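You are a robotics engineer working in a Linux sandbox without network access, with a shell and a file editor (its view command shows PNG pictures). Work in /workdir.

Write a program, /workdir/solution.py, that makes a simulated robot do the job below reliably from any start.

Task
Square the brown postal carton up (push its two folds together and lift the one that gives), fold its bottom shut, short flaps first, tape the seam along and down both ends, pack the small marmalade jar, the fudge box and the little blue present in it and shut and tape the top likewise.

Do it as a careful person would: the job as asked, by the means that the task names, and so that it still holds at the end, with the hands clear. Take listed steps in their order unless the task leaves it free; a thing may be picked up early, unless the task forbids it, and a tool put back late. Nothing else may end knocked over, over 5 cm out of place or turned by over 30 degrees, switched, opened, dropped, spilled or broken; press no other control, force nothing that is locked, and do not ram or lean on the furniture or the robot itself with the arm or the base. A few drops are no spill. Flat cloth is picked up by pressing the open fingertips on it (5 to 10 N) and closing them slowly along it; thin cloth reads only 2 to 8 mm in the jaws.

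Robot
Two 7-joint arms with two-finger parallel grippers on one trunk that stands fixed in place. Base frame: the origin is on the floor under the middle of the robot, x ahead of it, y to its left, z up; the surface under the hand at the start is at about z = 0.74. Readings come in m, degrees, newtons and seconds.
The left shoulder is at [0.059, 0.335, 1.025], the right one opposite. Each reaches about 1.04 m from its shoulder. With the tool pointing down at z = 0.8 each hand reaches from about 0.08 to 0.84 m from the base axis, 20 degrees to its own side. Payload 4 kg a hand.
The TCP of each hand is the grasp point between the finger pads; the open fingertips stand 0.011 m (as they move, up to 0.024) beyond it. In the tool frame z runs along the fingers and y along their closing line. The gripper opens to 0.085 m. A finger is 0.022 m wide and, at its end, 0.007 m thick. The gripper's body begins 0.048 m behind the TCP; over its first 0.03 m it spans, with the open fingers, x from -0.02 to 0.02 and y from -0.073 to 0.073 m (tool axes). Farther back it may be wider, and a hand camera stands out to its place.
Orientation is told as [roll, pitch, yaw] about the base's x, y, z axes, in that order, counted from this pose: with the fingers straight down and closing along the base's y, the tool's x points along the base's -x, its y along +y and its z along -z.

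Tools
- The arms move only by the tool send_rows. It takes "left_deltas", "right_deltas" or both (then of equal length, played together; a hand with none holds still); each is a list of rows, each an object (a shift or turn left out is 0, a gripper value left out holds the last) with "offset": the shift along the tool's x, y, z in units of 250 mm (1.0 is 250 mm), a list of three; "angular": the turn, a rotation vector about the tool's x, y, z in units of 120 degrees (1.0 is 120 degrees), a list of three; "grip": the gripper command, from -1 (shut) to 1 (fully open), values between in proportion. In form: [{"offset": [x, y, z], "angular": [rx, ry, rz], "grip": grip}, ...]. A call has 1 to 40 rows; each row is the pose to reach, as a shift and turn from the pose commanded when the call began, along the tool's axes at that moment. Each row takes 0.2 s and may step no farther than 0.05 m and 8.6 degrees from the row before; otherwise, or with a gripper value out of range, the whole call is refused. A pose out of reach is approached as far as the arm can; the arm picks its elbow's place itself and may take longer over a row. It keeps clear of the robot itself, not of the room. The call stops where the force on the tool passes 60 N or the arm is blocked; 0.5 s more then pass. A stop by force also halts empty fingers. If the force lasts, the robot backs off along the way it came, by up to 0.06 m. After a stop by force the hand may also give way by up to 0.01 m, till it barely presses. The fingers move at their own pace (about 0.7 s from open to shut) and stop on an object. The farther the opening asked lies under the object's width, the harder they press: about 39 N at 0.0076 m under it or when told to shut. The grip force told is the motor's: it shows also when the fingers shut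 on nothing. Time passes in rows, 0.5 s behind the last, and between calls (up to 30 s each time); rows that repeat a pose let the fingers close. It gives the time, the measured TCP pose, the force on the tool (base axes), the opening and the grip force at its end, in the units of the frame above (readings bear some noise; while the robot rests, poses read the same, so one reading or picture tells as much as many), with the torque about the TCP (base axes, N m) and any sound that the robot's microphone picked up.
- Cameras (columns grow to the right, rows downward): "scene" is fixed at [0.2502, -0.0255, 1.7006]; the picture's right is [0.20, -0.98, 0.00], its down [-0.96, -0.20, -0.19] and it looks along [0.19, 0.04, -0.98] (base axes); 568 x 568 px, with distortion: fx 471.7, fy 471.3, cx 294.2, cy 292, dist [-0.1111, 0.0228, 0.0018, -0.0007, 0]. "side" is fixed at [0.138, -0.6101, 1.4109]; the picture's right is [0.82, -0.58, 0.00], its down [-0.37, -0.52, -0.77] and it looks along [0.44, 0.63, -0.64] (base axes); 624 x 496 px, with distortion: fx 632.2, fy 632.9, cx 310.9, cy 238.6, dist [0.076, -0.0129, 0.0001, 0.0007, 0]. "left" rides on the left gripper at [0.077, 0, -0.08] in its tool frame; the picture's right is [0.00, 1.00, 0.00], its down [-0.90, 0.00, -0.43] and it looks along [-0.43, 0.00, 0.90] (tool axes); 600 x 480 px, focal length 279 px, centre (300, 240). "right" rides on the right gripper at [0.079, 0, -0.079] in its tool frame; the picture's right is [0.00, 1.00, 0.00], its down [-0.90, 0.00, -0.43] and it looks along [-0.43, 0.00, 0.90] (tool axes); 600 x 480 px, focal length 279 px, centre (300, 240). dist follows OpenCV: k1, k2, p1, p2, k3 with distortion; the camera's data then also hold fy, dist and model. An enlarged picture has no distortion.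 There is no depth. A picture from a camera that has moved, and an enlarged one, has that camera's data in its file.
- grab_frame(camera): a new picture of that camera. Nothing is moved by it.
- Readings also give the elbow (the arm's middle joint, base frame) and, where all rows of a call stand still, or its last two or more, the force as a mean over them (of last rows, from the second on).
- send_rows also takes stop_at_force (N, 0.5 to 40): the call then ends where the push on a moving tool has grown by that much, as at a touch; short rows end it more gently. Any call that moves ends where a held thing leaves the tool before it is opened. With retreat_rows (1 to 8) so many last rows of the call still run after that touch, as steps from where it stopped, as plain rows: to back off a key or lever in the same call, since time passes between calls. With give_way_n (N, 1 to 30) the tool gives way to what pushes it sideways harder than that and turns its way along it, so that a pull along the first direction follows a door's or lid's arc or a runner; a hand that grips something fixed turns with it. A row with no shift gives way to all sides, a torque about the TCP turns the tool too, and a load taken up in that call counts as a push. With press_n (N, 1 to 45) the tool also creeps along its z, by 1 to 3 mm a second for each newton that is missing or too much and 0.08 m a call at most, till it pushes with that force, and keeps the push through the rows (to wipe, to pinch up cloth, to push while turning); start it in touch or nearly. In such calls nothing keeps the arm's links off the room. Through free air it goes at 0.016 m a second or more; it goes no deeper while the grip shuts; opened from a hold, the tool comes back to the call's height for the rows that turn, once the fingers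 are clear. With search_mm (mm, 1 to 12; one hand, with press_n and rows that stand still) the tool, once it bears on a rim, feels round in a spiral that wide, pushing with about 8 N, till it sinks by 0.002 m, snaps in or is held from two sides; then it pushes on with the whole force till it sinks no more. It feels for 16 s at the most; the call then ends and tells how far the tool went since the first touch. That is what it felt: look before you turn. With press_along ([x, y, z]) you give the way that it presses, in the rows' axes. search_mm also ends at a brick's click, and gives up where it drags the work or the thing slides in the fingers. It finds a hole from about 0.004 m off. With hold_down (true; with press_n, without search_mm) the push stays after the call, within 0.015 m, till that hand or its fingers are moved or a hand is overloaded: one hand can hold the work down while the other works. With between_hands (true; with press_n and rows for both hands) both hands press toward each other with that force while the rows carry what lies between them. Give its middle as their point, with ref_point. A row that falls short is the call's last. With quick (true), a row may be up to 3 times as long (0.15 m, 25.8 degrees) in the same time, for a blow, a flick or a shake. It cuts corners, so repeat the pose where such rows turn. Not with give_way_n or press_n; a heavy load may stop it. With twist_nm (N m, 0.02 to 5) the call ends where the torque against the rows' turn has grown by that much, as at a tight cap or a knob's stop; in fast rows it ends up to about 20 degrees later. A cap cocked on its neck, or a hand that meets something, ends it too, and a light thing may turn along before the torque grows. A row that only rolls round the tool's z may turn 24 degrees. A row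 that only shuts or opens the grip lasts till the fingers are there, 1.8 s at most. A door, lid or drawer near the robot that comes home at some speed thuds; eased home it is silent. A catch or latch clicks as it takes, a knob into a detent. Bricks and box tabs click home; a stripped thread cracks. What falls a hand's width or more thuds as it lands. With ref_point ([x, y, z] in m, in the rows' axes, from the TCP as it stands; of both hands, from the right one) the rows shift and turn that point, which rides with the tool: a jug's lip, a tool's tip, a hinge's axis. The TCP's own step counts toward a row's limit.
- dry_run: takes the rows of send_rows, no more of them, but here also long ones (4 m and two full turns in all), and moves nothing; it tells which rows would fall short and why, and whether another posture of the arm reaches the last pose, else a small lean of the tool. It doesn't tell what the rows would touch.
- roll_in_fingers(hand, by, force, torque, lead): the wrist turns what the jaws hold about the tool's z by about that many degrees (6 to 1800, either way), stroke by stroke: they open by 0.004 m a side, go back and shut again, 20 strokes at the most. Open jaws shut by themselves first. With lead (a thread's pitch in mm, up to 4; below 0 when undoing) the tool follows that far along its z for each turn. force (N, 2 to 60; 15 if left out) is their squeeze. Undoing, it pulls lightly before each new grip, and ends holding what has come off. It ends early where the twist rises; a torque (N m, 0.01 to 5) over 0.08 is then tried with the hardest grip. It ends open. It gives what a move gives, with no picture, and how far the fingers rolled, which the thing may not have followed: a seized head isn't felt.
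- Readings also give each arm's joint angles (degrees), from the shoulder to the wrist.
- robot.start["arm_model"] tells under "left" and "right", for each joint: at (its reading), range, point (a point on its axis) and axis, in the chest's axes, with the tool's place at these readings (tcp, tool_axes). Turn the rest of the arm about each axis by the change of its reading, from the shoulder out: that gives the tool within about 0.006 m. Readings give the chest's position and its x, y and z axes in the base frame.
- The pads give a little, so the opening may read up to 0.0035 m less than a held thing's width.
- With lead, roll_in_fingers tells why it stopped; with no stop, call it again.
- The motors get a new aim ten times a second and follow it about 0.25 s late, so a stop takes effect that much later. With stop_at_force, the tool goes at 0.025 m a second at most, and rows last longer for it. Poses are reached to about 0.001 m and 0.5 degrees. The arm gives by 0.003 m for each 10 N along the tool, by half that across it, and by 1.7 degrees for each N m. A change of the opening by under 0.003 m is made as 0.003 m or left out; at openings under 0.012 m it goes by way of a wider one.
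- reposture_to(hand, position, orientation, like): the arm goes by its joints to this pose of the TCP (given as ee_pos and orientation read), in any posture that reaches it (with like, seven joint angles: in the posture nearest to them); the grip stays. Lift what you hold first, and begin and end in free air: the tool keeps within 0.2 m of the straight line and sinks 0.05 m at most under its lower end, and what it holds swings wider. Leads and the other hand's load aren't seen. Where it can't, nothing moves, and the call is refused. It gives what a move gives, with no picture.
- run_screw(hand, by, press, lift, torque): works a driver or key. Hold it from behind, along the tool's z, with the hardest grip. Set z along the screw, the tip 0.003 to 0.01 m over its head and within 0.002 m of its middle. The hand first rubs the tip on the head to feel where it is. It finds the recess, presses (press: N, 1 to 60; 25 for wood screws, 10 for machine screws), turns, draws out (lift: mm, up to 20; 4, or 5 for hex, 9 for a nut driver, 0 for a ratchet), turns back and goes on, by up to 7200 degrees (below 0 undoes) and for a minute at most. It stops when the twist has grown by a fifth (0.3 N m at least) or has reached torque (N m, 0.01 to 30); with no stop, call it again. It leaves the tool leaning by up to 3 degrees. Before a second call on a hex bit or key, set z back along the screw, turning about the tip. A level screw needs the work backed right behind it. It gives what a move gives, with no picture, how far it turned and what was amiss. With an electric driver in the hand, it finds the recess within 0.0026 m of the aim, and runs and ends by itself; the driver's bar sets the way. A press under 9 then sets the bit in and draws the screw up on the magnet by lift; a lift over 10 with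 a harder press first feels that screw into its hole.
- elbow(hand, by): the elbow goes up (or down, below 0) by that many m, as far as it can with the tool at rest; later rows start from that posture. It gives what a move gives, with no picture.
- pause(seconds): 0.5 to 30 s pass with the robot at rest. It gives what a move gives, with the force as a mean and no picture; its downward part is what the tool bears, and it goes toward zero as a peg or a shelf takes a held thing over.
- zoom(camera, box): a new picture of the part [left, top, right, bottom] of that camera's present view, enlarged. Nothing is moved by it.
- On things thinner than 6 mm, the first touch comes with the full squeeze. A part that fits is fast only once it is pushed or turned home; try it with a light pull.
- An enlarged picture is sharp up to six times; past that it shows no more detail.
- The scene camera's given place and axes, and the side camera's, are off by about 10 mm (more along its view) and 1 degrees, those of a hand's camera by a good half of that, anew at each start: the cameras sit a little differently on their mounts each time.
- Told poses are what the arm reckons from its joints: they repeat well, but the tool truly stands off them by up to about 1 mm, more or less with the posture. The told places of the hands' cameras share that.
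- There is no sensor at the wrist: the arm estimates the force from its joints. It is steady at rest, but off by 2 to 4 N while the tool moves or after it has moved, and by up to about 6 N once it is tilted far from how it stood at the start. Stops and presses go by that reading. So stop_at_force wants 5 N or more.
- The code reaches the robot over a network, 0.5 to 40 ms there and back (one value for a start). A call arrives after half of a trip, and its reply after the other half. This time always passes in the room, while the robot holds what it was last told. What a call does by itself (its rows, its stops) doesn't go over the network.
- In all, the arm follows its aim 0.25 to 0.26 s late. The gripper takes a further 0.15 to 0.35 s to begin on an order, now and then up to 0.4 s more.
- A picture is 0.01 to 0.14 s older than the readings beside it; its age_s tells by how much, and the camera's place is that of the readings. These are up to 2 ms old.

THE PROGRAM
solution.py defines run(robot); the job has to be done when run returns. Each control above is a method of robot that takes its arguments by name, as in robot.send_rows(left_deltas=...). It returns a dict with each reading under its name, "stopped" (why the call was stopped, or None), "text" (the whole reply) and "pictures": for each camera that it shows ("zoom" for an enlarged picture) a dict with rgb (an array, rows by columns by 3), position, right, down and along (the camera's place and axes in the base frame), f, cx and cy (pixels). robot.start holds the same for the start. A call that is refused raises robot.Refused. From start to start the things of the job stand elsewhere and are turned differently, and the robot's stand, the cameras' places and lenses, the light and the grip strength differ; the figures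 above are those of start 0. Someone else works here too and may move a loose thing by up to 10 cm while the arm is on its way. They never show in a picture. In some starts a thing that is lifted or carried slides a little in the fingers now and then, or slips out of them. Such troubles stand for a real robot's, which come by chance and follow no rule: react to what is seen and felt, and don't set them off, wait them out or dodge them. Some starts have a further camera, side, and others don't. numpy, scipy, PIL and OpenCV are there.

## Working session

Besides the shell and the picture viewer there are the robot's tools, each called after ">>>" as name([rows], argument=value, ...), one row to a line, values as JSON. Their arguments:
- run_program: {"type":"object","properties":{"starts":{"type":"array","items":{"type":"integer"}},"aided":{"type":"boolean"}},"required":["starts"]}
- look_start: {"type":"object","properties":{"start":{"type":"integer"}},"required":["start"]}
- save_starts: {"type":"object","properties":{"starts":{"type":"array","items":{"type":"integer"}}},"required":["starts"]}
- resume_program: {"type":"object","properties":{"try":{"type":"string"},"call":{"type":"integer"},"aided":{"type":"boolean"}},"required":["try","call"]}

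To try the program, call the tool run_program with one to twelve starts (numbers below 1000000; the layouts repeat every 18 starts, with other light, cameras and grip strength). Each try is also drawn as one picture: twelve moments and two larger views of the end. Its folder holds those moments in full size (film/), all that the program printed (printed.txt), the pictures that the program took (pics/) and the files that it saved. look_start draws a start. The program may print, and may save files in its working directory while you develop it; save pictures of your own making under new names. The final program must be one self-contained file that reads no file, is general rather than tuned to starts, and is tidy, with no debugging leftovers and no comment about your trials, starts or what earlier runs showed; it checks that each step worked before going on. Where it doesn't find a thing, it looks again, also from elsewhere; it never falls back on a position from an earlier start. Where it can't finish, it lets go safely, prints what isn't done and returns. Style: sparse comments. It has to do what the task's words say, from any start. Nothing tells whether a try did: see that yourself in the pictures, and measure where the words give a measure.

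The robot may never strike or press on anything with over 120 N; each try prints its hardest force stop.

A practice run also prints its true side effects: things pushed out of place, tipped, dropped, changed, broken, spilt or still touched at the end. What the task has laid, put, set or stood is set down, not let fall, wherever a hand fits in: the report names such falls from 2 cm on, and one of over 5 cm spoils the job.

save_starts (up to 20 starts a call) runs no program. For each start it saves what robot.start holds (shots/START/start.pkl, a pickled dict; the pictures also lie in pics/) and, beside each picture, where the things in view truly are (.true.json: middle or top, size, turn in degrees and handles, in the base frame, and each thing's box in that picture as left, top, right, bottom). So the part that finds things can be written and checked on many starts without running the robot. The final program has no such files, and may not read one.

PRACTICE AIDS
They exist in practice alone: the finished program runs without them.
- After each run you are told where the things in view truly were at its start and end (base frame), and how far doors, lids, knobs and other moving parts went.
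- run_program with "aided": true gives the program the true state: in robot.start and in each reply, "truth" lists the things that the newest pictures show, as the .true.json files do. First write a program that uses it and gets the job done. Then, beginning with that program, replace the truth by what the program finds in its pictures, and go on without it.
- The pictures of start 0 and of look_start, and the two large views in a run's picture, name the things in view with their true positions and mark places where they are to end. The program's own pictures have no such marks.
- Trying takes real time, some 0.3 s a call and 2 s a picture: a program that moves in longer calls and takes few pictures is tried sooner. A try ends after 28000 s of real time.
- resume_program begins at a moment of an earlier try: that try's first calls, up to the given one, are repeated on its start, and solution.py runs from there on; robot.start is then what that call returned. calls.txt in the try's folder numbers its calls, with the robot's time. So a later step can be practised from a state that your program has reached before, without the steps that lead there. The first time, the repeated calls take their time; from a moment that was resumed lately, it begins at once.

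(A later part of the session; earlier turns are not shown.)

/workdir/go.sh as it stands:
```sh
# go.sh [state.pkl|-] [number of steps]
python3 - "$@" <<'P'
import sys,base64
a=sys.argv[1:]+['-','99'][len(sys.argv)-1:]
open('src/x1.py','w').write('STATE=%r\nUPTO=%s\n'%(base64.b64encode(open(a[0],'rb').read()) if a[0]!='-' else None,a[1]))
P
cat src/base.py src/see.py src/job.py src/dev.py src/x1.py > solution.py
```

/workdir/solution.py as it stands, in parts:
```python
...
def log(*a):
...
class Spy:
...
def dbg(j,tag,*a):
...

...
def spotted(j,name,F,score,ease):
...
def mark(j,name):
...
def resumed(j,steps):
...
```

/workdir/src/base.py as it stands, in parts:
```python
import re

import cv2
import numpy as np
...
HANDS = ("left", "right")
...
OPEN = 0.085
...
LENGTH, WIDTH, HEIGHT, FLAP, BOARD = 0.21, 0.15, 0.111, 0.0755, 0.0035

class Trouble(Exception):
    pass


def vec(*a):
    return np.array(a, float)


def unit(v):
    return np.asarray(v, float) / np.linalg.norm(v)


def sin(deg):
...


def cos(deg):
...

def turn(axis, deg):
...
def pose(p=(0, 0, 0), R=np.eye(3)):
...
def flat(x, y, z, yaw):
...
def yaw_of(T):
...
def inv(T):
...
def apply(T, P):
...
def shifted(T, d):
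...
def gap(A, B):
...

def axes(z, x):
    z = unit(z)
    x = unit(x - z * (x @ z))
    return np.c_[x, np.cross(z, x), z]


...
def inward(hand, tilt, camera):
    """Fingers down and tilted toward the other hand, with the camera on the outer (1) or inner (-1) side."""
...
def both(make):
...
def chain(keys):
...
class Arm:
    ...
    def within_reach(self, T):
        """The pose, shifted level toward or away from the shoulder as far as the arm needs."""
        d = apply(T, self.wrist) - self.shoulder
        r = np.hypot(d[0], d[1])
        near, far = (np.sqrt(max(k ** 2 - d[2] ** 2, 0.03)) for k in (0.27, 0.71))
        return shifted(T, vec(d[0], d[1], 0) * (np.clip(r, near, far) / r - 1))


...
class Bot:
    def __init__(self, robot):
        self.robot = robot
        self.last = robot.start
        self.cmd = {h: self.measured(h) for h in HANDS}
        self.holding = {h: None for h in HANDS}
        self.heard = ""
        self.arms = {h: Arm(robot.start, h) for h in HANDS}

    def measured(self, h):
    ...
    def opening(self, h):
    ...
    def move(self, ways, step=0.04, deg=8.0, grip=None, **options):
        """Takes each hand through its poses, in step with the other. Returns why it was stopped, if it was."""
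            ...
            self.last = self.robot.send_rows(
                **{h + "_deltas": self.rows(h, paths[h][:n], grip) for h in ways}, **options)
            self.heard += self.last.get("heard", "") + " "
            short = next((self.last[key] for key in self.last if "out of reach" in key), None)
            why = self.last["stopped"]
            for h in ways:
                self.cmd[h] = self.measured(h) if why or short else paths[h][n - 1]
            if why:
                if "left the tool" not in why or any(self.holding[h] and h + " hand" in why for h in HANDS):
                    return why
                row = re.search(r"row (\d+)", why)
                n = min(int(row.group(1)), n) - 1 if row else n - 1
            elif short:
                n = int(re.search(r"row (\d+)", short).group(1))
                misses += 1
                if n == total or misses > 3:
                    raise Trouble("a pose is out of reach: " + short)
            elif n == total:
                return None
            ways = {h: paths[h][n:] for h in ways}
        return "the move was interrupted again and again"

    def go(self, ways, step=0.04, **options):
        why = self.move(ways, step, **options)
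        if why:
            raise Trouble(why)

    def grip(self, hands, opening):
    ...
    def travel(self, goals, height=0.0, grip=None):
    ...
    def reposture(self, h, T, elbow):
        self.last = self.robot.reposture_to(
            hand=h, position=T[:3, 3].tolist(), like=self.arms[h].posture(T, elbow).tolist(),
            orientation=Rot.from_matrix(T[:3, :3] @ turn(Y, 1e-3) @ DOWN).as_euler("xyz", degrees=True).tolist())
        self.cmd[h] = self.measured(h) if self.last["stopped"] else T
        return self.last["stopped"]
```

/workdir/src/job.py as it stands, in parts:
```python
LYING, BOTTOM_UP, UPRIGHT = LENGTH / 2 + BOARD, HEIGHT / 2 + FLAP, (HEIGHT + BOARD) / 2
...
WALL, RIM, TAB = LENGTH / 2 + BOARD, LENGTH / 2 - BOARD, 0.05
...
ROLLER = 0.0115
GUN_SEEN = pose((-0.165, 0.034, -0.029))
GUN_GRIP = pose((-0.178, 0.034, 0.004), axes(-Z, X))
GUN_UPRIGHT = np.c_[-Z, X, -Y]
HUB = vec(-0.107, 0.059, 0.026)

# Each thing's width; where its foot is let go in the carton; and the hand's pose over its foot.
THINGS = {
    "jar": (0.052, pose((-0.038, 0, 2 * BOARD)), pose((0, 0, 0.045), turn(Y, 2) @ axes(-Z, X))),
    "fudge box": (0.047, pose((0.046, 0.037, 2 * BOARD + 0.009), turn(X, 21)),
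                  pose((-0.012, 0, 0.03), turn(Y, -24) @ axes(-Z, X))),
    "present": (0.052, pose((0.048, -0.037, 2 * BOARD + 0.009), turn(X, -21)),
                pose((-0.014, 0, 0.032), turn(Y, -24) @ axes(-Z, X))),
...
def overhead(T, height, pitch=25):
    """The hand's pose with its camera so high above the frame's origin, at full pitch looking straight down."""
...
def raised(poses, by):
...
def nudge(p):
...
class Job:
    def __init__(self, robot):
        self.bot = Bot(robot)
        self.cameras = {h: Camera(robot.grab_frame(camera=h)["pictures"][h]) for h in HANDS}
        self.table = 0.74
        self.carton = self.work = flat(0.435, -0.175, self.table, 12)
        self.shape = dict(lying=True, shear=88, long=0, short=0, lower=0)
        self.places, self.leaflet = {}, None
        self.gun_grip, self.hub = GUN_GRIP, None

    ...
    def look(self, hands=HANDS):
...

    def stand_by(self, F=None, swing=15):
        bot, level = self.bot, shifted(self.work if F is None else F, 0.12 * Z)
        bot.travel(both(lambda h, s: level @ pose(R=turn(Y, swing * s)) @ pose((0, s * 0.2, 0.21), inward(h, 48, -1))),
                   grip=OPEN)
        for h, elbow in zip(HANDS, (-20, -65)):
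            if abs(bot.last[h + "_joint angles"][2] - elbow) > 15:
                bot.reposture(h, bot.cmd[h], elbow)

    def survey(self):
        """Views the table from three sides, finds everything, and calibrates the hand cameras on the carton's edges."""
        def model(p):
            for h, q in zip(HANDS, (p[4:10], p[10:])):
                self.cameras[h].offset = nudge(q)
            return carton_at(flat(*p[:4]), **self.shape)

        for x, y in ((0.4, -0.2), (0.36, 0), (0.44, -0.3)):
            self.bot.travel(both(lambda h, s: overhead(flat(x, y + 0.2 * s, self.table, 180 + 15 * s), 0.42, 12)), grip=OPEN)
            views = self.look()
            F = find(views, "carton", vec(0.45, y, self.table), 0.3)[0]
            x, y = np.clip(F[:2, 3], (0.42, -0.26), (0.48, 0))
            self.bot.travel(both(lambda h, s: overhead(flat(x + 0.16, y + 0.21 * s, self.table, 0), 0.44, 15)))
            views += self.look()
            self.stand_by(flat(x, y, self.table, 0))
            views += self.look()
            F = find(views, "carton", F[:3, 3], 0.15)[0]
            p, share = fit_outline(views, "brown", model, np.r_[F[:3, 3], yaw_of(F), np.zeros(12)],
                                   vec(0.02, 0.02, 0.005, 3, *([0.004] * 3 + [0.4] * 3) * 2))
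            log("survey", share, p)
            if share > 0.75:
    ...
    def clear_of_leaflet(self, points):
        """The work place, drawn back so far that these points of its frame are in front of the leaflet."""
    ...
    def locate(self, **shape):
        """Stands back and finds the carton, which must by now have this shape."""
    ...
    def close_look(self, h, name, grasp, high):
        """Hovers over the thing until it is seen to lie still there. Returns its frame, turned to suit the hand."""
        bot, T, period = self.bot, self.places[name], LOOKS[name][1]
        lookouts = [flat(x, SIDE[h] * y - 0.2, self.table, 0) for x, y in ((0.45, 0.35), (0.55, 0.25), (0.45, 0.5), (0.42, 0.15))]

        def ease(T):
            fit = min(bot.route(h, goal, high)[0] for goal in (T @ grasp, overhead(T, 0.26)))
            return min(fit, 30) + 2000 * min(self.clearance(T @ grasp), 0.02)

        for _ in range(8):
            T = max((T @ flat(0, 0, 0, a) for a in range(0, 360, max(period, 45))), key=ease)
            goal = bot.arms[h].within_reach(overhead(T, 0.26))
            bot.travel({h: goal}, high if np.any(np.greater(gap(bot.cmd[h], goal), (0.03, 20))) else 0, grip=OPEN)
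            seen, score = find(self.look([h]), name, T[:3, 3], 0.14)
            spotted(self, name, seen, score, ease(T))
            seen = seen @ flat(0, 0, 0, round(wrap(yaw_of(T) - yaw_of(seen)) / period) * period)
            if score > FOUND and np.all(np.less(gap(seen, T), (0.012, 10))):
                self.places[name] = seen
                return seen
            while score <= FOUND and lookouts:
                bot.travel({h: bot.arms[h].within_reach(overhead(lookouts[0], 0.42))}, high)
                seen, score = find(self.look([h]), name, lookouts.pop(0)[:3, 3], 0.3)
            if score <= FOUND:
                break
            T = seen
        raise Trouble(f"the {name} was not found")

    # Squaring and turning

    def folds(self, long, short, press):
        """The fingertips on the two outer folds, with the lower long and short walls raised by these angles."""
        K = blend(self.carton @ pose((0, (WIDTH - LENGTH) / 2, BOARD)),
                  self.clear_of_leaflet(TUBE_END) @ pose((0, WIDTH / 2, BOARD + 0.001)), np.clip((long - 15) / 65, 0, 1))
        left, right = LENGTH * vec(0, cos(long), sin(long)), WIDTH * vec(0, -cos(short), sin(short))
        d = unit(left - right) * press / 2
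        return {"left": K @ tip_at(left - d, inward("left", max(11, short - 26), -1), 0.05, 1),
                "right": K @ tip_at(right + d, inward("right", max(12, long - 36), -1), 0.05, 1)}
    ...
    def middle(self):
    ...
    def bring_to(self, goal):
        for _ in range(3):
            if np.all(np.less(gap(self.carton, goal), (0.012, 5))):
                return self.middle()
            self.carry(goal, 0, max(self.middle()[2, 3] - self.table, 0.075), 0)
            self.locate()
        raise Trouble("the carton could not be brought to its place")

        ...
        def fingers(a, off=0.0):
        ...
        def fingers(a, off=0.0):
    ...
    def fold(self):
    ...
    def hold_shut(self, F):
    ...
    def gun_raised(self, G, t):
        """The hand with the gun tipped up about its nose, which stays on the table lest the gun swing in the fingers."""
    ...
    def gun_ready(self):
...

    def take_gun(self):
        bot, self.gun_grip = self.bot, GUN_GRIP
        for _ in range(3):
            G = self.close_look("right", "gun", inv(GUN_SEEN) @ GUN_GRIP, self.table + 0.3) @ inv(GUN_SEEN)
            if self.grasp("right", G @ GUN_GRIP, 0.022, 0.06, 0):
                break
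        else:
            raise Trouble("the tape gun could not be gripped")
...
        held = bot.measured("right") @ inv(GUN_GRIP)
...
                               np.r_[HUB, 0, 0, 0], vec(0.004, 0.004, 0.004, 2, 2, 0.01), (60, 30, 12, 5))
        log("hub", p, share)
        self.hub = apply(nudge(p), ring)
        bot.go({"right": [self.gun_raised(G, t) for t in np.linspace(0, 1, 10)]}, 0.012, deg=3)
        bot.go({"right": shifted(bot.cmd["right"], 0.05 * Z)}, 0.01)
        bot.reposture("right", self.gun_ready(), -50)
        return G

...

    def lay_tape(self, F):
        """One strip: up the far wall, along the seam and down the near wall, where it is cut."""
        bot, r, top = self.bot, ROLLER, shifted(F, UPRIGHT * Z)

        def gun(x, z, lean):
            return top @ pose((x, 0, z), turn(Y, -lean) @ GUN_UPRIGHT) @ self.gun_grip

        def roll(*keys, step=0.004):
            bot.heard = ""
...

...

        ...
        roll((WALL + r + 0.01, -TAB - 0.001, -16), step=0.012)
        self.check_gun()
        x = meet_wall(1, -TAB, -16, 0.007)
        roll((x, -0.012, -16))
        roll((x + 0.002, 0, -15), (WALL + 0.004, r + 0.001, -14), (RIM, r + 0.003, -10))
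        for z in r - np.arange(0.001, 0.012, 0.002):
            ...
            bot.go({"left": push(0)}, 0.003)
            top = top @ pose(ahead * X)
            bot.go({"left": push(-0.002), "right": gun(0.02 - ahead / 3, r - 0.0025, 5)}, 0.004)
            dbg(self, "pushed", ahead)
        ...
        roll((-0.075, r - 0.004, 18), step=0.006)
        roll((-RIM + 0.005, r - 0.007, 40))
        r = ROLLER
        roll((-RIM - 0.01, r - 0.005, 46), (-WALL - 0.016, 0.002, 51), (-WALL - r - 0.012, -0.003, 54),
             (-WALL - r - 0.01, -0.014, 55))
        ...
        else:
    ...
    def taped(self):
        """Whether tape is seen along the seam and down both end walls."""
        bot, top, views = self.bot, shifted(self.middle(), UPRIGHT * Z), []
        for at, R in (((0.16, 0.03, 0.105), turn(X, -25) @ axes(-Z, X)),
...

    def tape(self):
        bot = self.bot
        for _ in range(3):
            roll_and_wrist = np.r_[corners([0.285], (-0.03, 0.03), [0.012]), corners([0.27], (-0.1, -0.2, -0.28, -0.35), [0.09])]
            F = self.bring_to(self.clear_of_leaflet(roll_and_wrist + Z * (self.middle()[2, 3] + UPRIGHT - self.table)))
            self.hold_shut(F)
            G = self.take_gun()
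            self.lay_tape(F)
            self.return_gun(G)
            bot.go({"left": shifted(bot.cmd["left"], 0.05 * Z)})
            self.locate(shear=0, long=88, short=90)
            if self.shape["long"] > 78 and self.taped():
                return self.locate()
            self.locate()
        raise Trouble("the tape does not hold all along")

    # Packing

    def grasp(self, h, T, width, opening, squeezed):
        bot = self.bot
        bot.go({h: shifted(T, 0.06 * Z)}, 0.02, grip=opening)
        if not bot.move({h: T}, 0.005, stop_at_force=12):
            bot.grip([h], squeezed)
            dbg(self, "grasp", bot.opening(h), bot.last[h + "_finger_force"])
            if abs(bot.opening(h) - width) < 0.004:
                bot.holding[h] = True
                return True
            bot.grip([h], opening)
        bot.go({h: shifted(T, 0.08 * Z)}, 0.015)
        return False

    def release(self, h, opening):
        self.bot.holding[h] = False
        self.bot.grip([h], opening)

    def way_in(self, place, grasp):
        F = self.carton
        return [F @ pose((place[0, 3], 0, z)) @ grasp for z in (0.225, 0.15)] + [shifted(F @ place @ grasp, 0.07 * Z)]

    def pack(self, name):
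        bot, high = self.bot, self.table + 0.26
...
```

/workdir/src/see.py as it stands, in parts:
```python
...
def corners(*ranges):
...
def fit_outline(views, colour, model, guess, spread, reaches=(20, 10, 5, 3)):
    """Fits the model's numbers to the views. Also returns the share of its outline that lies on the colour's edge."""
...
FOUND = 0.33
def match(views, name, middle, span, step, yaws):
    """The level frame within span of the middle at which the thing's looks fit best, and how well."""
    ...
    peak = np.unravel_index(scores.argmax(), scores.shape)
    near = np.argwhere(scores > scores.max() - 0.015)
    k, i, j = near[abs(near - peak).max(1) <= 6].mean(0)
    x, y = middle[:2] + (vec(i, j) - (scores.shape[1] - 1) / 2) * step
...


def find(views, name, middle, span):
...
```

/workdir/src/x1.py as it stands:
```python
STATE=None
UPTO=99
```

```bash
cd /workdir && cp src/job.py src/job_v2.py && cp src/base.py src/base_v2.py && cat > ed.py <<'P'
class Ed:
    def __init__(s,f): s.f=f; s.s=open(f).read()
    def rep(s,a,b):
        assert s.s.count(a)==1,(a,s.s.count(a)); s.s=s.s.replace(a,b)
    def between(s,a,b,new):
        i=s.s.index(a); j=s.s.index(b,i) if b else len(s.s); s.s=s.s[:i]+new+s.s[j:]
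    def save(s): open(s.f,'w').write(s.s)
P
python3 - <<'P'
from ed import Ed
e=Ed('src/base.py')
e.rep("import re\n","import re\nfrom contextlib import suppress\n")
e.rep("""class Trouble(Exception):
    pass
""","""class Trouble(Exception):
    pass


class Slipped(Trouble):
    pass


class OutOfReach(Trouble):
    pass
""")
e.rep('''def axes(z, x):''','''def near(A, B, distance, deg):
    return bool(np.all(np.less(gap(A, B), (distance, deg))))


def axes(z, x):''')
e.rep('''        near, far = (np.sqrt(max(k ** 2 - d[2] ** 2, 0.03)) for k in (0.27, 0.71))
        return shifted(T, vec(d[0], d[1], 0) * (np.clip(r, near, far) / r - 1))''','''        least, most = (np.sqrt(max(k ** 2 - d[2] ** 2, 0.03)) for k in (0.27, 0.71))
        return shifted(T, vec(d[0], d[1], 0) * (np.clip(r, least, most) / r - 1))''')
e.rep("self.holding = {h: None for h in HANDS}","self.holding = {}")
e.rep('''            if why:
                if "left the tool" not in why or any(self.holding[h] and h + " hand" in why for h in HANDS):
''','''            self.check_hold()
            if why:
                if "left the tool" not in why:
''')
e.rep('raise Trouble("a pose is out','raise OutOfReach("a pose is out')
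e.rep('''    def go(self, ways''','''    def check_hold(self):
        for h, (name, width) in self.holding.items():
            if self.opening(h) < width - 0.0035:
                del self.holding[h]
                raise Slipped(f"the {name} slipped out of the fingers")

    def go(self, ways''')
e.rep('''        self.cmd[h] = self.measured(h) if self.last["stopped"] else T
        return self.last["stopped"]
''','''        self.cmd[h] = self.measured(h) if self.last["stopped"] else T
        self.check_hold()
        if self.last["stopped"]:
            raise Trouble(self.last["stopped"])

    def fly(self, goals, height=0.0, elbows=None):
        """Takes open hands to poses in free air, by the joints where rows fall short or leave the elbow elsewhere."""
        with suppress(OutOfReach):
            self.travel(goals, height, OPEN)
        for h, T in goals.items():
            if not near(self.cmd[h], T, 0.01, 3) or elbows and abs(self.last[h + "_joint angles"][2] - elbows[h]) > 15:
                self.reposture(h, T, elbows[h] if elbows else 0)
''')
e.save()
e=Ed('src/see.py')
e.rep('''    near = np.argwhere(scores > scores.max() - 0.015)
    k, i, j = near[abs(near - peak).max(1) <= 6].mean(0)''','''    good = np.argwhere(scores > scores.max() - 0.015)
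    k, i, j = good[abs(good - peak).max(1) <= 6].mean(0)''')
e.save()
e=Ed('src/job.py')
e.rep("self.gun_grip, self.hub = GUN_GRIP, None","self.gun_grip, self.hub, self.gun_home = GUN_GRIP, None, None")
e.between("    def stand_by(","    def survey(",'''    def stand_by(self, F=None, swing=15):
        level = shifted(self.work if F is None else F, 0.12 * Z)
        self.bot.fly(both(lambda h, s: level @ pose(R=turn(Y, swing * s)) @ pose((0, s * 0.2, 0.21), inward(h, 48, -1))),
                     elbows={"left": -20, "right": -65})

''')
e.rep("self.bot.travel(both(lambda h, s: overhead(flat(x, y + 0.2 * s, self.table, 180 + 15 * s), 0.42, 12)), grip=OPEN)","self.bot.fly(both(lambda h, s: overhead(flat(x, y + 0.2 * s, self.table, 180 + 15 * s), 0.42, 12)))")
e.rep("self.bot.travel(both(lambda h, s: overhead(flat(x + 0.16","self.bot.fly(both(lambda h, s: overhead(flat(x + 0.16")
e.rep("bot.travel({h: goal}, high if np.any(np.greater(gap(bot.cmd[h], goal), (0.03, 20))) else 0, grip=OPEN)","bot.fly({h: goal}, 0 if near(bot.cmd[h], goal, 0.05, 30) else high)")
e.rep("np.all(np.less(gap(seen, T), (0.012, 10)))","near(seen, T, 0.012, 10)")
e.rep("bot.travel({h: bot.arms[h].within_reach(overhead(lookouts","bot.fly({h: bot.arms[h].within_reach(overhead(lookouts")
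e.rep("np.all(np.less(gap(self.carton, goal), (0.012, 5)))","near(self.carton, goal, 0.012, 5)")
e.rep("    # Squaring and turning\n",'''    # Holding

    def grasp(self, h, name, T, width, opening, squeezed):
        bot = self.bot
        bot.go({h: shifted(T, 0.06 * Z)}, 0.02, grip=opening)
        if not bot.move({h: T}, 0.005, stop_at_force=12):
            place = self.places[name]
            seen, score = match(self.look([h]), name, place[:3, 3], 0.04, 0.002, yaw_of(place) + vec(-8, 0, 8))
            spotted(self, name, seen, score, 0)
            if score > FOUND and near(seen, place, 0.01, 20):
                bot.grip([h], squeezed)
                dbg(self, "grasp", bot.opening(h), bot.last[h + "_finger_force"])
                if abs(bot.opening(h) - width) < 0.004:
                    bot.holding[h] = name, bot.opening(h)
                    return True
                bot.grip([h], opening)
        bot.go({h: shifted(T, 0.08 * Z)}, 0.015)
        return False

    def release(self, h, opening):
        self.bot.holding.pop(h, None)
        self.bot.grip([h], opening)

    def rise(self, h, by):
        self.bot.go({h: shifted(self.bot.cmd[h], by * Z)}, 0.015)

    def after_slip(self, h, name):
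        log("SLIP", name)
        self.places[name] = pose((*self.bot.cmd[h][:2, 3], self.table), self.places[name][:3, :3])
        self.release(h, 0.07)
        self.rise(h, 0.08)

    # Squaring and turning
''')
e.between("    def take_gun(","    def lay_tape(",'''    def find_gun(self):
        return self.close_look("right", "gun", inv(GUN_SEEN) @ GUN_GRIP, self.table + 0.3) @ inv(GUN_SEEN)

    def lift_gun(self):
        bot, self.gun_grip = self.bot, GUN_GRIP
        ring = 0.036 * np.array([(cos(a), sin(a), 0) for a in range(0, 360, 10)])
        for _ in range(6):
            G = self.find_gun()
            if not self.grasp("right", "gun", G @ GUN_GRIP, 0.022, 0.06, 0):
                continue
            if self.gun_home is None:
                self.gun_home = G
            held = bot.measured("right") @ inv(GUN_GRIP)
            p, share = fit_outline(self.look(["right"]), "hub", lambda p: apply(held @ nudge(p), [ring]),
                                   np.r_[HUB, 0, 0, 0], vec(0.004, 0.004, 0.004, 2, 2, 0.01), (60, 30, 12, 5))
            log("hub", p, share)
            self.hub = apply(nudge(p), ring)
            try:
                bot.go({"right": [self.gun_raised(G, t) for t in np.linspace(0, 1, 10)]}, 0.012, deg=3)
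                return self.rise("right", 0.05)
            except Slipped:
                self.after_slip("right", "gun")
        raise Trouble("the tape gun could not be lifted")

    def check_gun(self):
        """Sees by the roll's hub how the gun has slid or swung between the fingers."""
        hand, before = self.bot.measured("right"), inv(self.gun_grip)
        p, share = fit_outline(self.look(["right"]), "hub", lambda p: apply(hand @ nudge(p) @ before, [self.hub]),
                               np.zeros(6), vec(0.01, 0.002, 0.001, 1, 10, 2), (80, 40, 15, 5))
        log("slid", p, share)
        if share > 0.4:
            self.gun_grip = inv(nudge(p * (1, 0, 1, 0, 1, 0)) @ before)

    def withdraw_gun(self):
        self.bot.go({"right": self.gun_ready()}, 0.025, deg=4)
        self.bot.reposture("right", shifted(self.gun_raised(self.gun_home, 1), 0.05 * Z), 10)

    def put_gun_back(self):
        bot = self.bot
        for _ in range(5):
            try:
                if "right" not in bot.holding:
                    if near(self.find_gun() @ GUN_SEEN, self.gun_home @ GUN_SEEN, 0.02, 10):
                        self.gun_home = None
                        return
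                    self.lift_gun()
                self.check_gun()
                bot.go({"right": [self.gun_raised(self.gun_home, t) for t in np.linspace(1, 0, 10)]}, 0.01, deg=3)
                self.release("right", 0.06)
                self.places["gun"] = self.gun_home @ GUN_SEEN
                self.rise("right", 0.12)
            except Slipped:
                self.after_slip("right", "gun")
        raise Trouble("the tape gun could not be put back")

''')
e.rep("""        r = ROLLER
        roll((-RIM - 0.01""","""        r = ROLLER
        roll((-RIM - 0.01""")
e.rep("""        roll((-RIM + 0.005, r - 0.007, 40))
        r = ROLLER
""","""        self.check_gun()
        r = ROLLER
        roll((-RIM + 0.005, r - 0.007, 40))
""")
e.rep("shifted(self.middle(), UPRIGHT * Z), []","shifted(self.middle(), UPRIGHT * Z), []")
e.between("    def tape(self):",None,'''    def tape(self):
        bot = self.bot
        for _ in range(4):
            F = self.bring_to(self.clear_of_leaflet(GUN_BEHIND + Z * (self.middle()[2, 3] + UPRIGHT - self.table)))
            self.hold_shut(F)
            self.lift_gun()
            try:
                bot.reposture("right", self.gun_ready(), -50)
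                self.lay_tape(F)
                self.withdraw_gun()
            except Slipped:
                self.after_slip("right", "gun")
            self.rise("left", 0.08)
            self.put_gun_back()
            self.locate(shear=0, long=88, short=90)
            done = self.shape["long"] > 70 and self.taped()
            self.locate()
            if done:
                return
        raise Trouble("the tape does not hold all along")

    # Packing

    def pack(self, name):
        bot, high = self.bot, self.table + 0.26
        width, place, grasp = THINGS[name]
        self.bring_to(self.work)
        for _ in range(7):
            T = self.close_look("left", name, grasp, high) @ pose(0.003 * Z) @ grasp
            if not self.grasp("left", name, T, width, width + 0.02, width - 0.007):
                continue
            goal = self.carton @ place @ grasp
            way = [self.carton @ pose((place[0, 3], 0, z)) @ grasp for z in (0.225, 0.15)] + [shifted(goal, 0.07 * Z)]
            with suppress(Slipped):
                self.rise("left", 0.08)
                bot.travel({"left": way[0]}, high)
                bot.go({"left": way}, 0.012, deg=5)
                bot.move({"left": shifted(goal, -0.003 * Z)}, 0.004, stop_at_force=8)
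            dbg(self, "placed", bot.measured("left")[2, 3] - goal[2, 3])
            if near(bot.measured("left"), goal, 0.08, 10):
                break
            self.after_slip("left", name)
        else:
            raise Trouble(f"the {name} could not be carried to the carton")
        self.release("left", width + 0.009)
        bot.go({"left": way[-1]}, 0.008)
        bot.go({"left": way[::-1]}, 0.02, deg=5)
        if name == "jar":
            self.slide_jar(place[0, 3])
        self.locate()

    def slide_jar(self, x):
        """Sees to it that the jar stands so far along the carton's middle line."""
        bot, F, width = self.bot, shifted(self.carton, 2 * BOARD * Z), THINGS["jar"][0]

        def hand(p, up):
            back = unit((np.clip(p[0], -0.036, 0) - p[0], -p[1], 0.09))
            return {"left": F @ pose(p + 0.045 * Z + up * back, axes(-back, X))}

        for _ in range(4):
            bot.travel(hand(-0.025 * X, 0.2), grip=width + 0.012)
            seen, score = find(self.look(["left"]), "jar", F[:3, 3] - 0.003 * Z, 0.08)
            p = apply(inv(F), seen[:3, 3]) * (1, 1, 0)
            log("jar at", p, score)
            if score < FOUND:
                raise Trouble("the jar is not seen standing in the carton")
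            if abs(p[0] - x) < 0.007 and abs(p[1]) < 0.02:
                return
            bot.go(raised(hand(p, 0), 0.07), 0.012)
            if not bot.move(hand(p, 0), 0.004, stop_at_force=10):
                bot.grip(["left"], width - 0.006)
                bot.go(chain([hand(p, 0.003), hand(x * X, 0.003), hand(x * X, -0.002)]), 0.003)
                bot.grip(["left"], width + 0.008)
            self.rise("left", 0.07)
        raise Trouble("the jar could not be moved out of the flaps' way")

    def fold_top(self):
        # The jar is too tall to stay where a short flap swings in.
        self.slide_jar(-0.011)
        self.locate()
        self.fold()

    def let_go(self):
        """Puts back what is held and takes the hands out of the way."""
        bot = self.bot
        bot.move({h: shifted(T, 0.1 * Z) if h in bot.holding else T @ pose(-0.06 * Z) for h, T in bot.cmd.items()}, 0.01)
        if "right" in bot.holding:
            if not near(bot.cmd["right"], self.gun_raised(self.gun_home, 1), 0.3, 60):
                self.withdraw_gun()
            self.put_gun_back()
        if "left" in bot.holding:
            name, width = bot.holding["left"]
            T = self.places[name] @ THINGS[name][2]
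            bot.travel({"left": shifted(T, 0.06 * Z)}, self.table + 0.27)
            bot.move({"left": T}, 0.004, stop_at_force=8)
            self.release("left", width + 0.02)
        bot.move({h: shifted(T, Z * max(self.table + 0.26 - T[2, 3], 0)) for h, T in bot.cmd.items()}, 0.015)
        self.stand_by()


def run(robot):
    job = Job(Spy(robot))
    steps = [("find the things", job.survey), ("square the carton", job.square),
             ("turn it bottom up", job.turn_bottom_up), ("fold the bottom", job.fold), ("tape the bottom", job.tape),
             ("turn it upright", job.turn_upright),
             *((f"pack the {name}", lambda name=name: job.pack(name)) for name in THINGS),
             ("fold the top", job.fold_top), ("tape the top", job.tape)]
    steps = resumed(job, steps)
    for k, (name, step) in enumerate(steps):
        mark(job, name)
        try:
            step()
        except (Trouble, robot.Refused) as trouble:
            print(f"Stopped: {trouble}. Not done: {', '.join(name for name, _ in steps[k:])}.")
            with suppress(Trouble, robot.Refused):
                job.let_go()
            return
    print("The carton is packed, and taped shut at the bottom and the top.")
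''')
e.rep("HUB = vec(-0.107, 0.059, 0.026)\n","""HUB = vec(-0.107, 0.059, 0.026)
# How far the roll and the wrist stand out behind the carton's top when a strip is begun.
GUN_BEHIND = np.r_[corners([0.285], (-0.03, 0.03), [0.012]), corners([0.27], (-0.1, -0.2, -0.28, -0.35), [0.09])]
""")
e.rep("""            top = top @ pose(ahead * X)
""","""            top, self.carton = top @ pose(ahead * X), self.carton @ pose(ahead * X)
""")
e.save()
P
sh go.sh && python3 -c "import solution" && python3 -m pyflakes solution.py 2>&1 | head
```

```text
python3.13: No module named pyflakes
```

>>> run_program(starts=[3,2,7], aided=true)

```text
start 3: the program ran to its end; ended at 765 s after 315 calls; force stops 0; side effects: none; picture: runs/054_start3/film.png
truly, at the start (base frame, m): brown postal carton middle [0.384, -0.184, 0.742], turned -104.0 degrees; small marmalade jar middle [0.332, 0.063, 0.772], turned 122.0 degrees; brown postal carton inside top [0.335, -0.173, 0.818], turned -104.0 degrees; fudge box middle [0.4, 0.105, 0.76], turned 125.0 degrees; little blue present middle [0.467, 0.148, 0.762], turned 120.0 degrees; brown postal carton back top flap middle [0.439, -0.352, 0.751], turned to 0.0 degrees (shut 90.0, open 0.0); red present tray middle [0.4, 0.105, 0.746], turned 122.0 degrees; brown postal carton back wall middle [0.348, -0.33, 0.751], turned to 178.0 degrees (shut 90.0, open 0.0); brown postal carton front top flap middle [0.475, -0.207, 0.742], turned to 0.0 degrees (shut 90.0, open 0.0); carton leaflet middle [0.729, -0.222, 0.873], turned -102.0 degrees; brown postal carton left top flap middle [0.478, -0.177, 0.748], turned to 0.0 degrees (shut 90.0, open 0.0); brown postal carton left wall middle [0.391, -0.155, 0.748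], turned to 2.0 degrees (shut 90.0, open 0.0); brown postal carton back bottom flap middle [0.256, -0.307, 0.751], turned to 0.0 degrees (shut 90.0, open 0.0); red tape gun middle [0.393, -0.651, 0.769], turned 15.0 degrees; brown postal carton front bottom flap middle [0.292, -0.162, 0.742], turned to 0.0 degrees (shut 90.0, open 0.0); brown postal carton left bottom flap middle [0.303, -0.134, 0.748], turned to 0.0 degrees (shut 90.0, open 0.0)
truly, at the end (base frame, m): brown postal carton middle [0.42, -0.103, 0.797], turned 12.0 degrees; small marmalade jar middle [0.424, -0.181, 0.774], turned -88.0 degrees; brown postal carton inside top [0.436, -0.178, 0.748], turned 12.0 degrees; fudge box middle [0.474, -0.125, 0.763], turned -172.0 degrees; little blue present middle [0.496, -0.203, 0.765], turned 3.0 degrees; brown postal carton back top flap middle [0.443, -0.216, 0.853], turned to 90.2 degrees (shut 90.0, open 0.0); brown postal carton front top flap middle [0.428, -0.141, 0.853], turned to 90.3 degrees (shut 90.0, open 0.0); brown postal carton left top flap middle [0.368, -0.193, 0.849], turned to 90.0 degrees (shut 90.0, open 0.0); brown postal carton back wall middle [0.451, -0.254, 0.797], turned to 89.7 degrees (shut 90.0, open 0.0); brown postal carton right top flap middle [0.502, -0.164, 0.849], turned to 90.0 degrees (shut 90.0, open 0.0); red tape gun middle [0.621, -0.456, 0.794], turned 142.0 degrees; red present tray middle [0.4, 0.105, 0.746], turned 122.0 degrees; brown postal carton left wall middle [0.331, -0.201, 0.797], turned to 90.3 degrees (shut 90.0, open 0.0); brown postal carton right wall middle [0.54, -0.156, 0.797], turned to 90.3 degrees (shut 90.0, open 0.0); brown postal carton back bottom flap middle [0.443, -0.216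, 0.742], turned to 90.0 degrees (shut 90.0, open 0.0); brown postal carton front bottom flap middle [0.428, -0.141, 0.742], turned to 90.0 degrees (shut 90.0, open 0.0)
truly, parts that move: brown postal carton back top flap turns from 90 (shut) to 0 (open) degrees: 0 at the start, 0 to 90.3 on the way, 90.2 at the end; brown postal carton back wall turns from 90 (shut) to 0 (open) degrees: 178 at the start, 47.1 to 178 on the way, 89.7 at the end; brown postal carton front top flap turns from 90 (shut) to 0 (open) degrees: 0 at the start, -1.5 to 90.3 on the way, 90.3 at the end; brown postal carton left top flap turns from 90 (shut) to 0 (open) degrees: 0 at the start, 0 to 141.4 on the way, 90 at the end; brown postal carton left wall turns from 90 (shut) to 0 (open) degrees: 2 at the start, 2 to 132.9 on the way, 90.3 at the end; brown postal carton back bottom flap turns from 90 (shut) to 0 (open) degrees: 0 at the start, 0 to 90.3 on the way, 90 at the end; brown postal carton front bottom flap turns from 90 (shut) to 0 (open) degrees: 0 at the start, 0 to 90.3 on the way, 90 at the end; brown postal carton left bottom flap turns from 90 (shut) to 0 (open) degrees: 0 at the start, 0 to 139.8 on the way, 89.7 at the end
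Stopped: the gun was not found. Not done: tape the top.

start 2: the program ran to its end; ended at 723 s after 308 calls; force stops 0; side effects: none; picture: runs/054_start2/film.png
truly, at the start (base frame, m): brown postal carton middle [0.416, -0.205, 0.742], turned -69.0 degrees; small marmalade jar middle [0.43, 0.034, 0.772], turned -167.0 degrees; brown postal carton inside top [0.37, -0.223, 0.818], turned -69.0 degrees; fudge box middle [0.413, 0.112, 0.76], turned -164.0 degrees; little blue present middle [0.395, 0.19, 0.762], turned -169.0 degrees; brown postal carton back wall middle [0.471, -0.344, 0.751], turned to 178.0 degrees (shut 90.0, open 0.0); red present tray middle [0.413, 0.112, 0.746], turned -167.0 degrees; brown postal carton right wall middle [0.482, -0.373, 0.744], turned to 2.0 degrees (shut 90.0, open 0.0); brown postal carton back top flap middle [0.558, -0.31, 0.751], turned to 0.0 degrees (shut 90.0, open 0.0); brown postal carton back bottom flap middle [0.383, -0.378, 0.751], turned to 0.0 degrees (shut 90.0, open 0.0); brown postal carton right bottom flap middle [0.398, -0.405, 0.744], turned to -0.0 degrees (shut 90.0, open 0.0); carton leaflet middle [0.72, -0.241, 0.873], turned -72.0 degrees; brown postal carton left top flap middle [0.489, -0.144, 0.748], turned to 0.0 degrees (shut 90.0, open 0.0); brown postal carton front top flap middle [0.503, -0.17, 0.742], turned to 0.0 degrees (shut 90.0, open 0.0); brown postal carton left wall middle [0.405, -0.177, 0.748], turned to 2.0 degrees (shut 90.0, open 0.0); brown postal carton front bottom flap middle [0.329, -0.239, 0.742], turned to 0.0 degrees (shut 90.0, open 0.0)
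truly, at the end (base frame, m): brown postal carton middle [0.423, -0.104, 0.797], turned 12.0 degrees; small marmalade jar middle [0.43, -0.18, 0.774], turned 163.0 degrees; brown postal carton inside top [0.439, -0.179, 0.748], turned 12.0 degrees; fudge box middle [0.481, -0.127, 0.763], turned 7.0 degrees; little blue present middle [0.501, -0.201, 0.765], turned 2.0 degrees; brown postal carton back top flap middle [0.446, -0.217, 0.853], turned to 90.3 degrees (shut 90.0, open 0.0); brown postal carton front top flap middle [0.431, -0.141, 0.853], turned to 90.3 degrees (shut 90.0, open 0.0); brown postal carton left top flap middle [0.371, -0.193, 0.849], turned to 90.0 degrees (shut 90.0, open 0.0); brown postal carton back wall middle [0.454, -0.254, 0.797], turned to 89.9 degrees (shut 90.0, open 0.0); brown postal carton right top flap middle [0.506, -0.165, 0.849], turned to 90.0 degrees (shut 90.0, open 0.0); red present tray middle [0.413, 0.112, 0.746], turned -167.0 degrees; brown postal carton left wall middle [0.334, -0.201, 0.797], turned to 90.1 degrees (shut 90.0, open 0.0); brown postal carton right wall middle [0.543, -0.158, 0.797], turned to 90.1 degrees (shut 90.0, open 0.0); brown postal carton back bottom flap middle [0.446, -0.217, 0.742], turned to 90.0 degrees (shut 90.0, open 0.0); brown postal carton front bottom flap middle [0.431, -0.141, 0.742], turned to 90.0 degrees (shut 90.0, open 0.0); brown postal carton left bottom flap middle [0.371, -0.193, 0.745], turned to 89.7 degrees (shut 90.0, open 0.0)
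truly, parts that move: brown postal carton back wall turns from 90 (shut) to 0 (open) degrees: 178 at the start, 47.3 to 178 on the way, 89.9 at the end; brown postal carton right wall turns from 90 (shut) to 0 (open) degrees: 2 at the start, 2 to 132.7 on the way, 90.1 at the end; brown postal carton back top flap turns from 90 (shut) to 0 (open) degrees: 0 at the start, -0.7 to 90.3 on the way, 90.3 at the end; brown postal carton back bottom flap turns from 90 (shut) to 0 (open) degrees: 0 at the start, 0 to 90.3 on the way, 90 at the end; brown postal carton right bottom flap turns from 90 (shut) to 0 (open) degrees: -0 at the start, -0 to 139.8 on the way, 89.7 at the end; brown postal carton left top flap turns from 90 (shut) to 0 (open) degrees: 0 at the start, 0 to 138.7 on the way, 90 at the end; brown postal carton front top flap turns from 90 (shut) to 0 (open) degrees: 0 at the start, -1 to 90.3 on the way, 90.3 at the end; brown postal carton left wall turns from 90 (shut) to 0 (open) degrees: 2 at the start, 2 to 132.7 on the way, 90.1 at the end
The carton is packed, and taped shut at the bottom and the top.

start 7: the program ran to its end; ended at 673 s after 279 calls; force stops 0; side effects: none; picture: runs/054_start7/film.png
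truly, at the start (base frame, m): brown postal carton middle [0.4, -0.215, 0.742], turned -90.0 degrees; small marmalade jar middle [0.358, 0.057, 0.772], turned -164.0 degrees; brown postal carton inside top [0.35, -0.215, 0.818], turned -90.0 degrees; fudge box middle [0.336, 0.134, 0.76], turned -161.0 degrees; little blue present middle [0.314, 0.211, 0.762], turned -166.0 degrees; red present tray middle [0.336, 0.134, 0.746], turned -164.0 degrees; brown postal carton back top flap middle [0.494, -0.365, 0.751], turned to 0.0 degrees (shut 90.0, open 0.0); brown postal carton back wall middle [0.4, -0.365, 0.751], turned to 178.0 degrees (shut 90.0, open 0.0); brown postal carton front top flap middle [0.494, -0.215, 0.742], turned to 0.0 degrees (shut 90.0, open 0.0); brown postal carton left top flap middle [0.49, -0.185, 0.748], turned to 0.0 degrees (shut 90.0, open 0.0); brown postal carton left wall middle [0.4, -0.185, 0.748], turned to 2.0 degrees (shut 90.0, open 0.0); brown postal carton right top flap middle [0.49, -0.395, 0.744], turned to -0.0 degrees (shut 90.0, open 0.0); brown postal carton right wall middle [0.4, -0.395, 0.744], turned to 2.0 degrees (shut 90.0, open 0.0); brown postal carton back bottom flap middle [0.306, -0.365, 0.751], turned to 0.0 degrees (shut 90.0, open 0.0); brown postal carton front bottom flap middle [0.306, -0.215, 0.742], turned to 0.0 degrees (shut 90.0, open 0.0); brown postal carton left bottom flap middle [0.31, -0.185, 0.748], turned to 0.0 degrees (shut 90.0, open 0.0)
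truly, at the end (base frame, m): brown postal carton middle [0.422, -0.101, 0.797], turned 12.0 degrees; small marmalade jar middle [0.428, -0.179, 0.774], turned 130.0 degrees; brown postal carton inside top [0.439, -0.176, 0.748], turned 12.0 degrees; fudge box middle [0.477, -0.126, 0.763], turned 7.0 degrees; little blue present middle [0.499, -0.197, 0.765], turned 3.0 degrees; brown postal carton back top flap middle [0.446, -0.214, 0.853], turned to 90.3 degrees (shut 90.0, open 0.0); brown postal carton front top flap middle [0.43, -0.139, 0.853], turned to 90.3 degrees (shut 90.0, open 0.0); brown postal carton left top flap middle [0.371, -0.191, 0.849], turned to 90.0 degrees (shut 90.0, open 0.0); brown postal carton right top flap middle [0.505, -0.162, 0.849], turned to 90.0 degrees (shut 90.0, open 0.0); brown postal carton back wall middle [0.454, -0.252, 0.797], turned to 89.6 degrees (shut 90.0, open 0.0); brown postal carton left wall middle [0.334, -0.199, 0.797], turned to 90.4 degrees (shut 90.0, open 0.0); brown postal carton right wall middle [0.542, -0.154, 0.797], turned to 90.4 degrees (shut 90.0, open 0.0); red present tray middle [0.336, 0.134, 0.746], turned -164.0 degrees; brown postal carton back bottom flap middle [0.446, -0.214, 0.742], turned to 90.0 degrees (shut 90.0, open 0.0); brown postal carton front bottom flap middle [0.43, -0.139, 0.742], turned to 90.0 degrees (shut 90.0, open 0.0); red tape gun middle [0.419, -0.608, 0.769], turned 1.0 degrees
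truly, parts that move: brown postal carton back top flap turns from 90 (shut) to 0 (open) degrees: 0 at the start, -0.4 to 90.3 on the way, 90.3 at the end; brown postal carton back wall turns from 90 (shut) to 0 (open) degrees: 178 at the start, 46.8 to 178 on the way, 89.6 at the end; brown postal carton front top flap turns from 90 (shut) to 0 (open) degrees: 0 at the start, -1.5 to 90.3 on the way, 90.3 at the end; brown postal carton left top flap turns from 90 (shut) to 0 (open) degrees: 0 at the start, 0 to 140.8 on the way, 90 at the end; brown postal carton left wall turns from 90 (shut) to 0 (open) degrees: 2 at the start, 2 to 133.2 on the way, 90.4 at the end; brown postal carton right top flap turns from 90 (shut) to 0 (open) degrees: -0 at the start, -0 to 140.9 on the way, 90 at the end; brown postal carton right wall turns from 90 (shut) to 0 (open) degrees: 2 at the start, 2 to 133.2 on the way, 90.4 at the end; brown postal carton back bottom flap turns from 90 (shut) to 0 (open) degrees: 0 at the start, 0 to 90.3 on the way, 90 at the end
The carton is packed, and taped shut at the bottom and the top.
```

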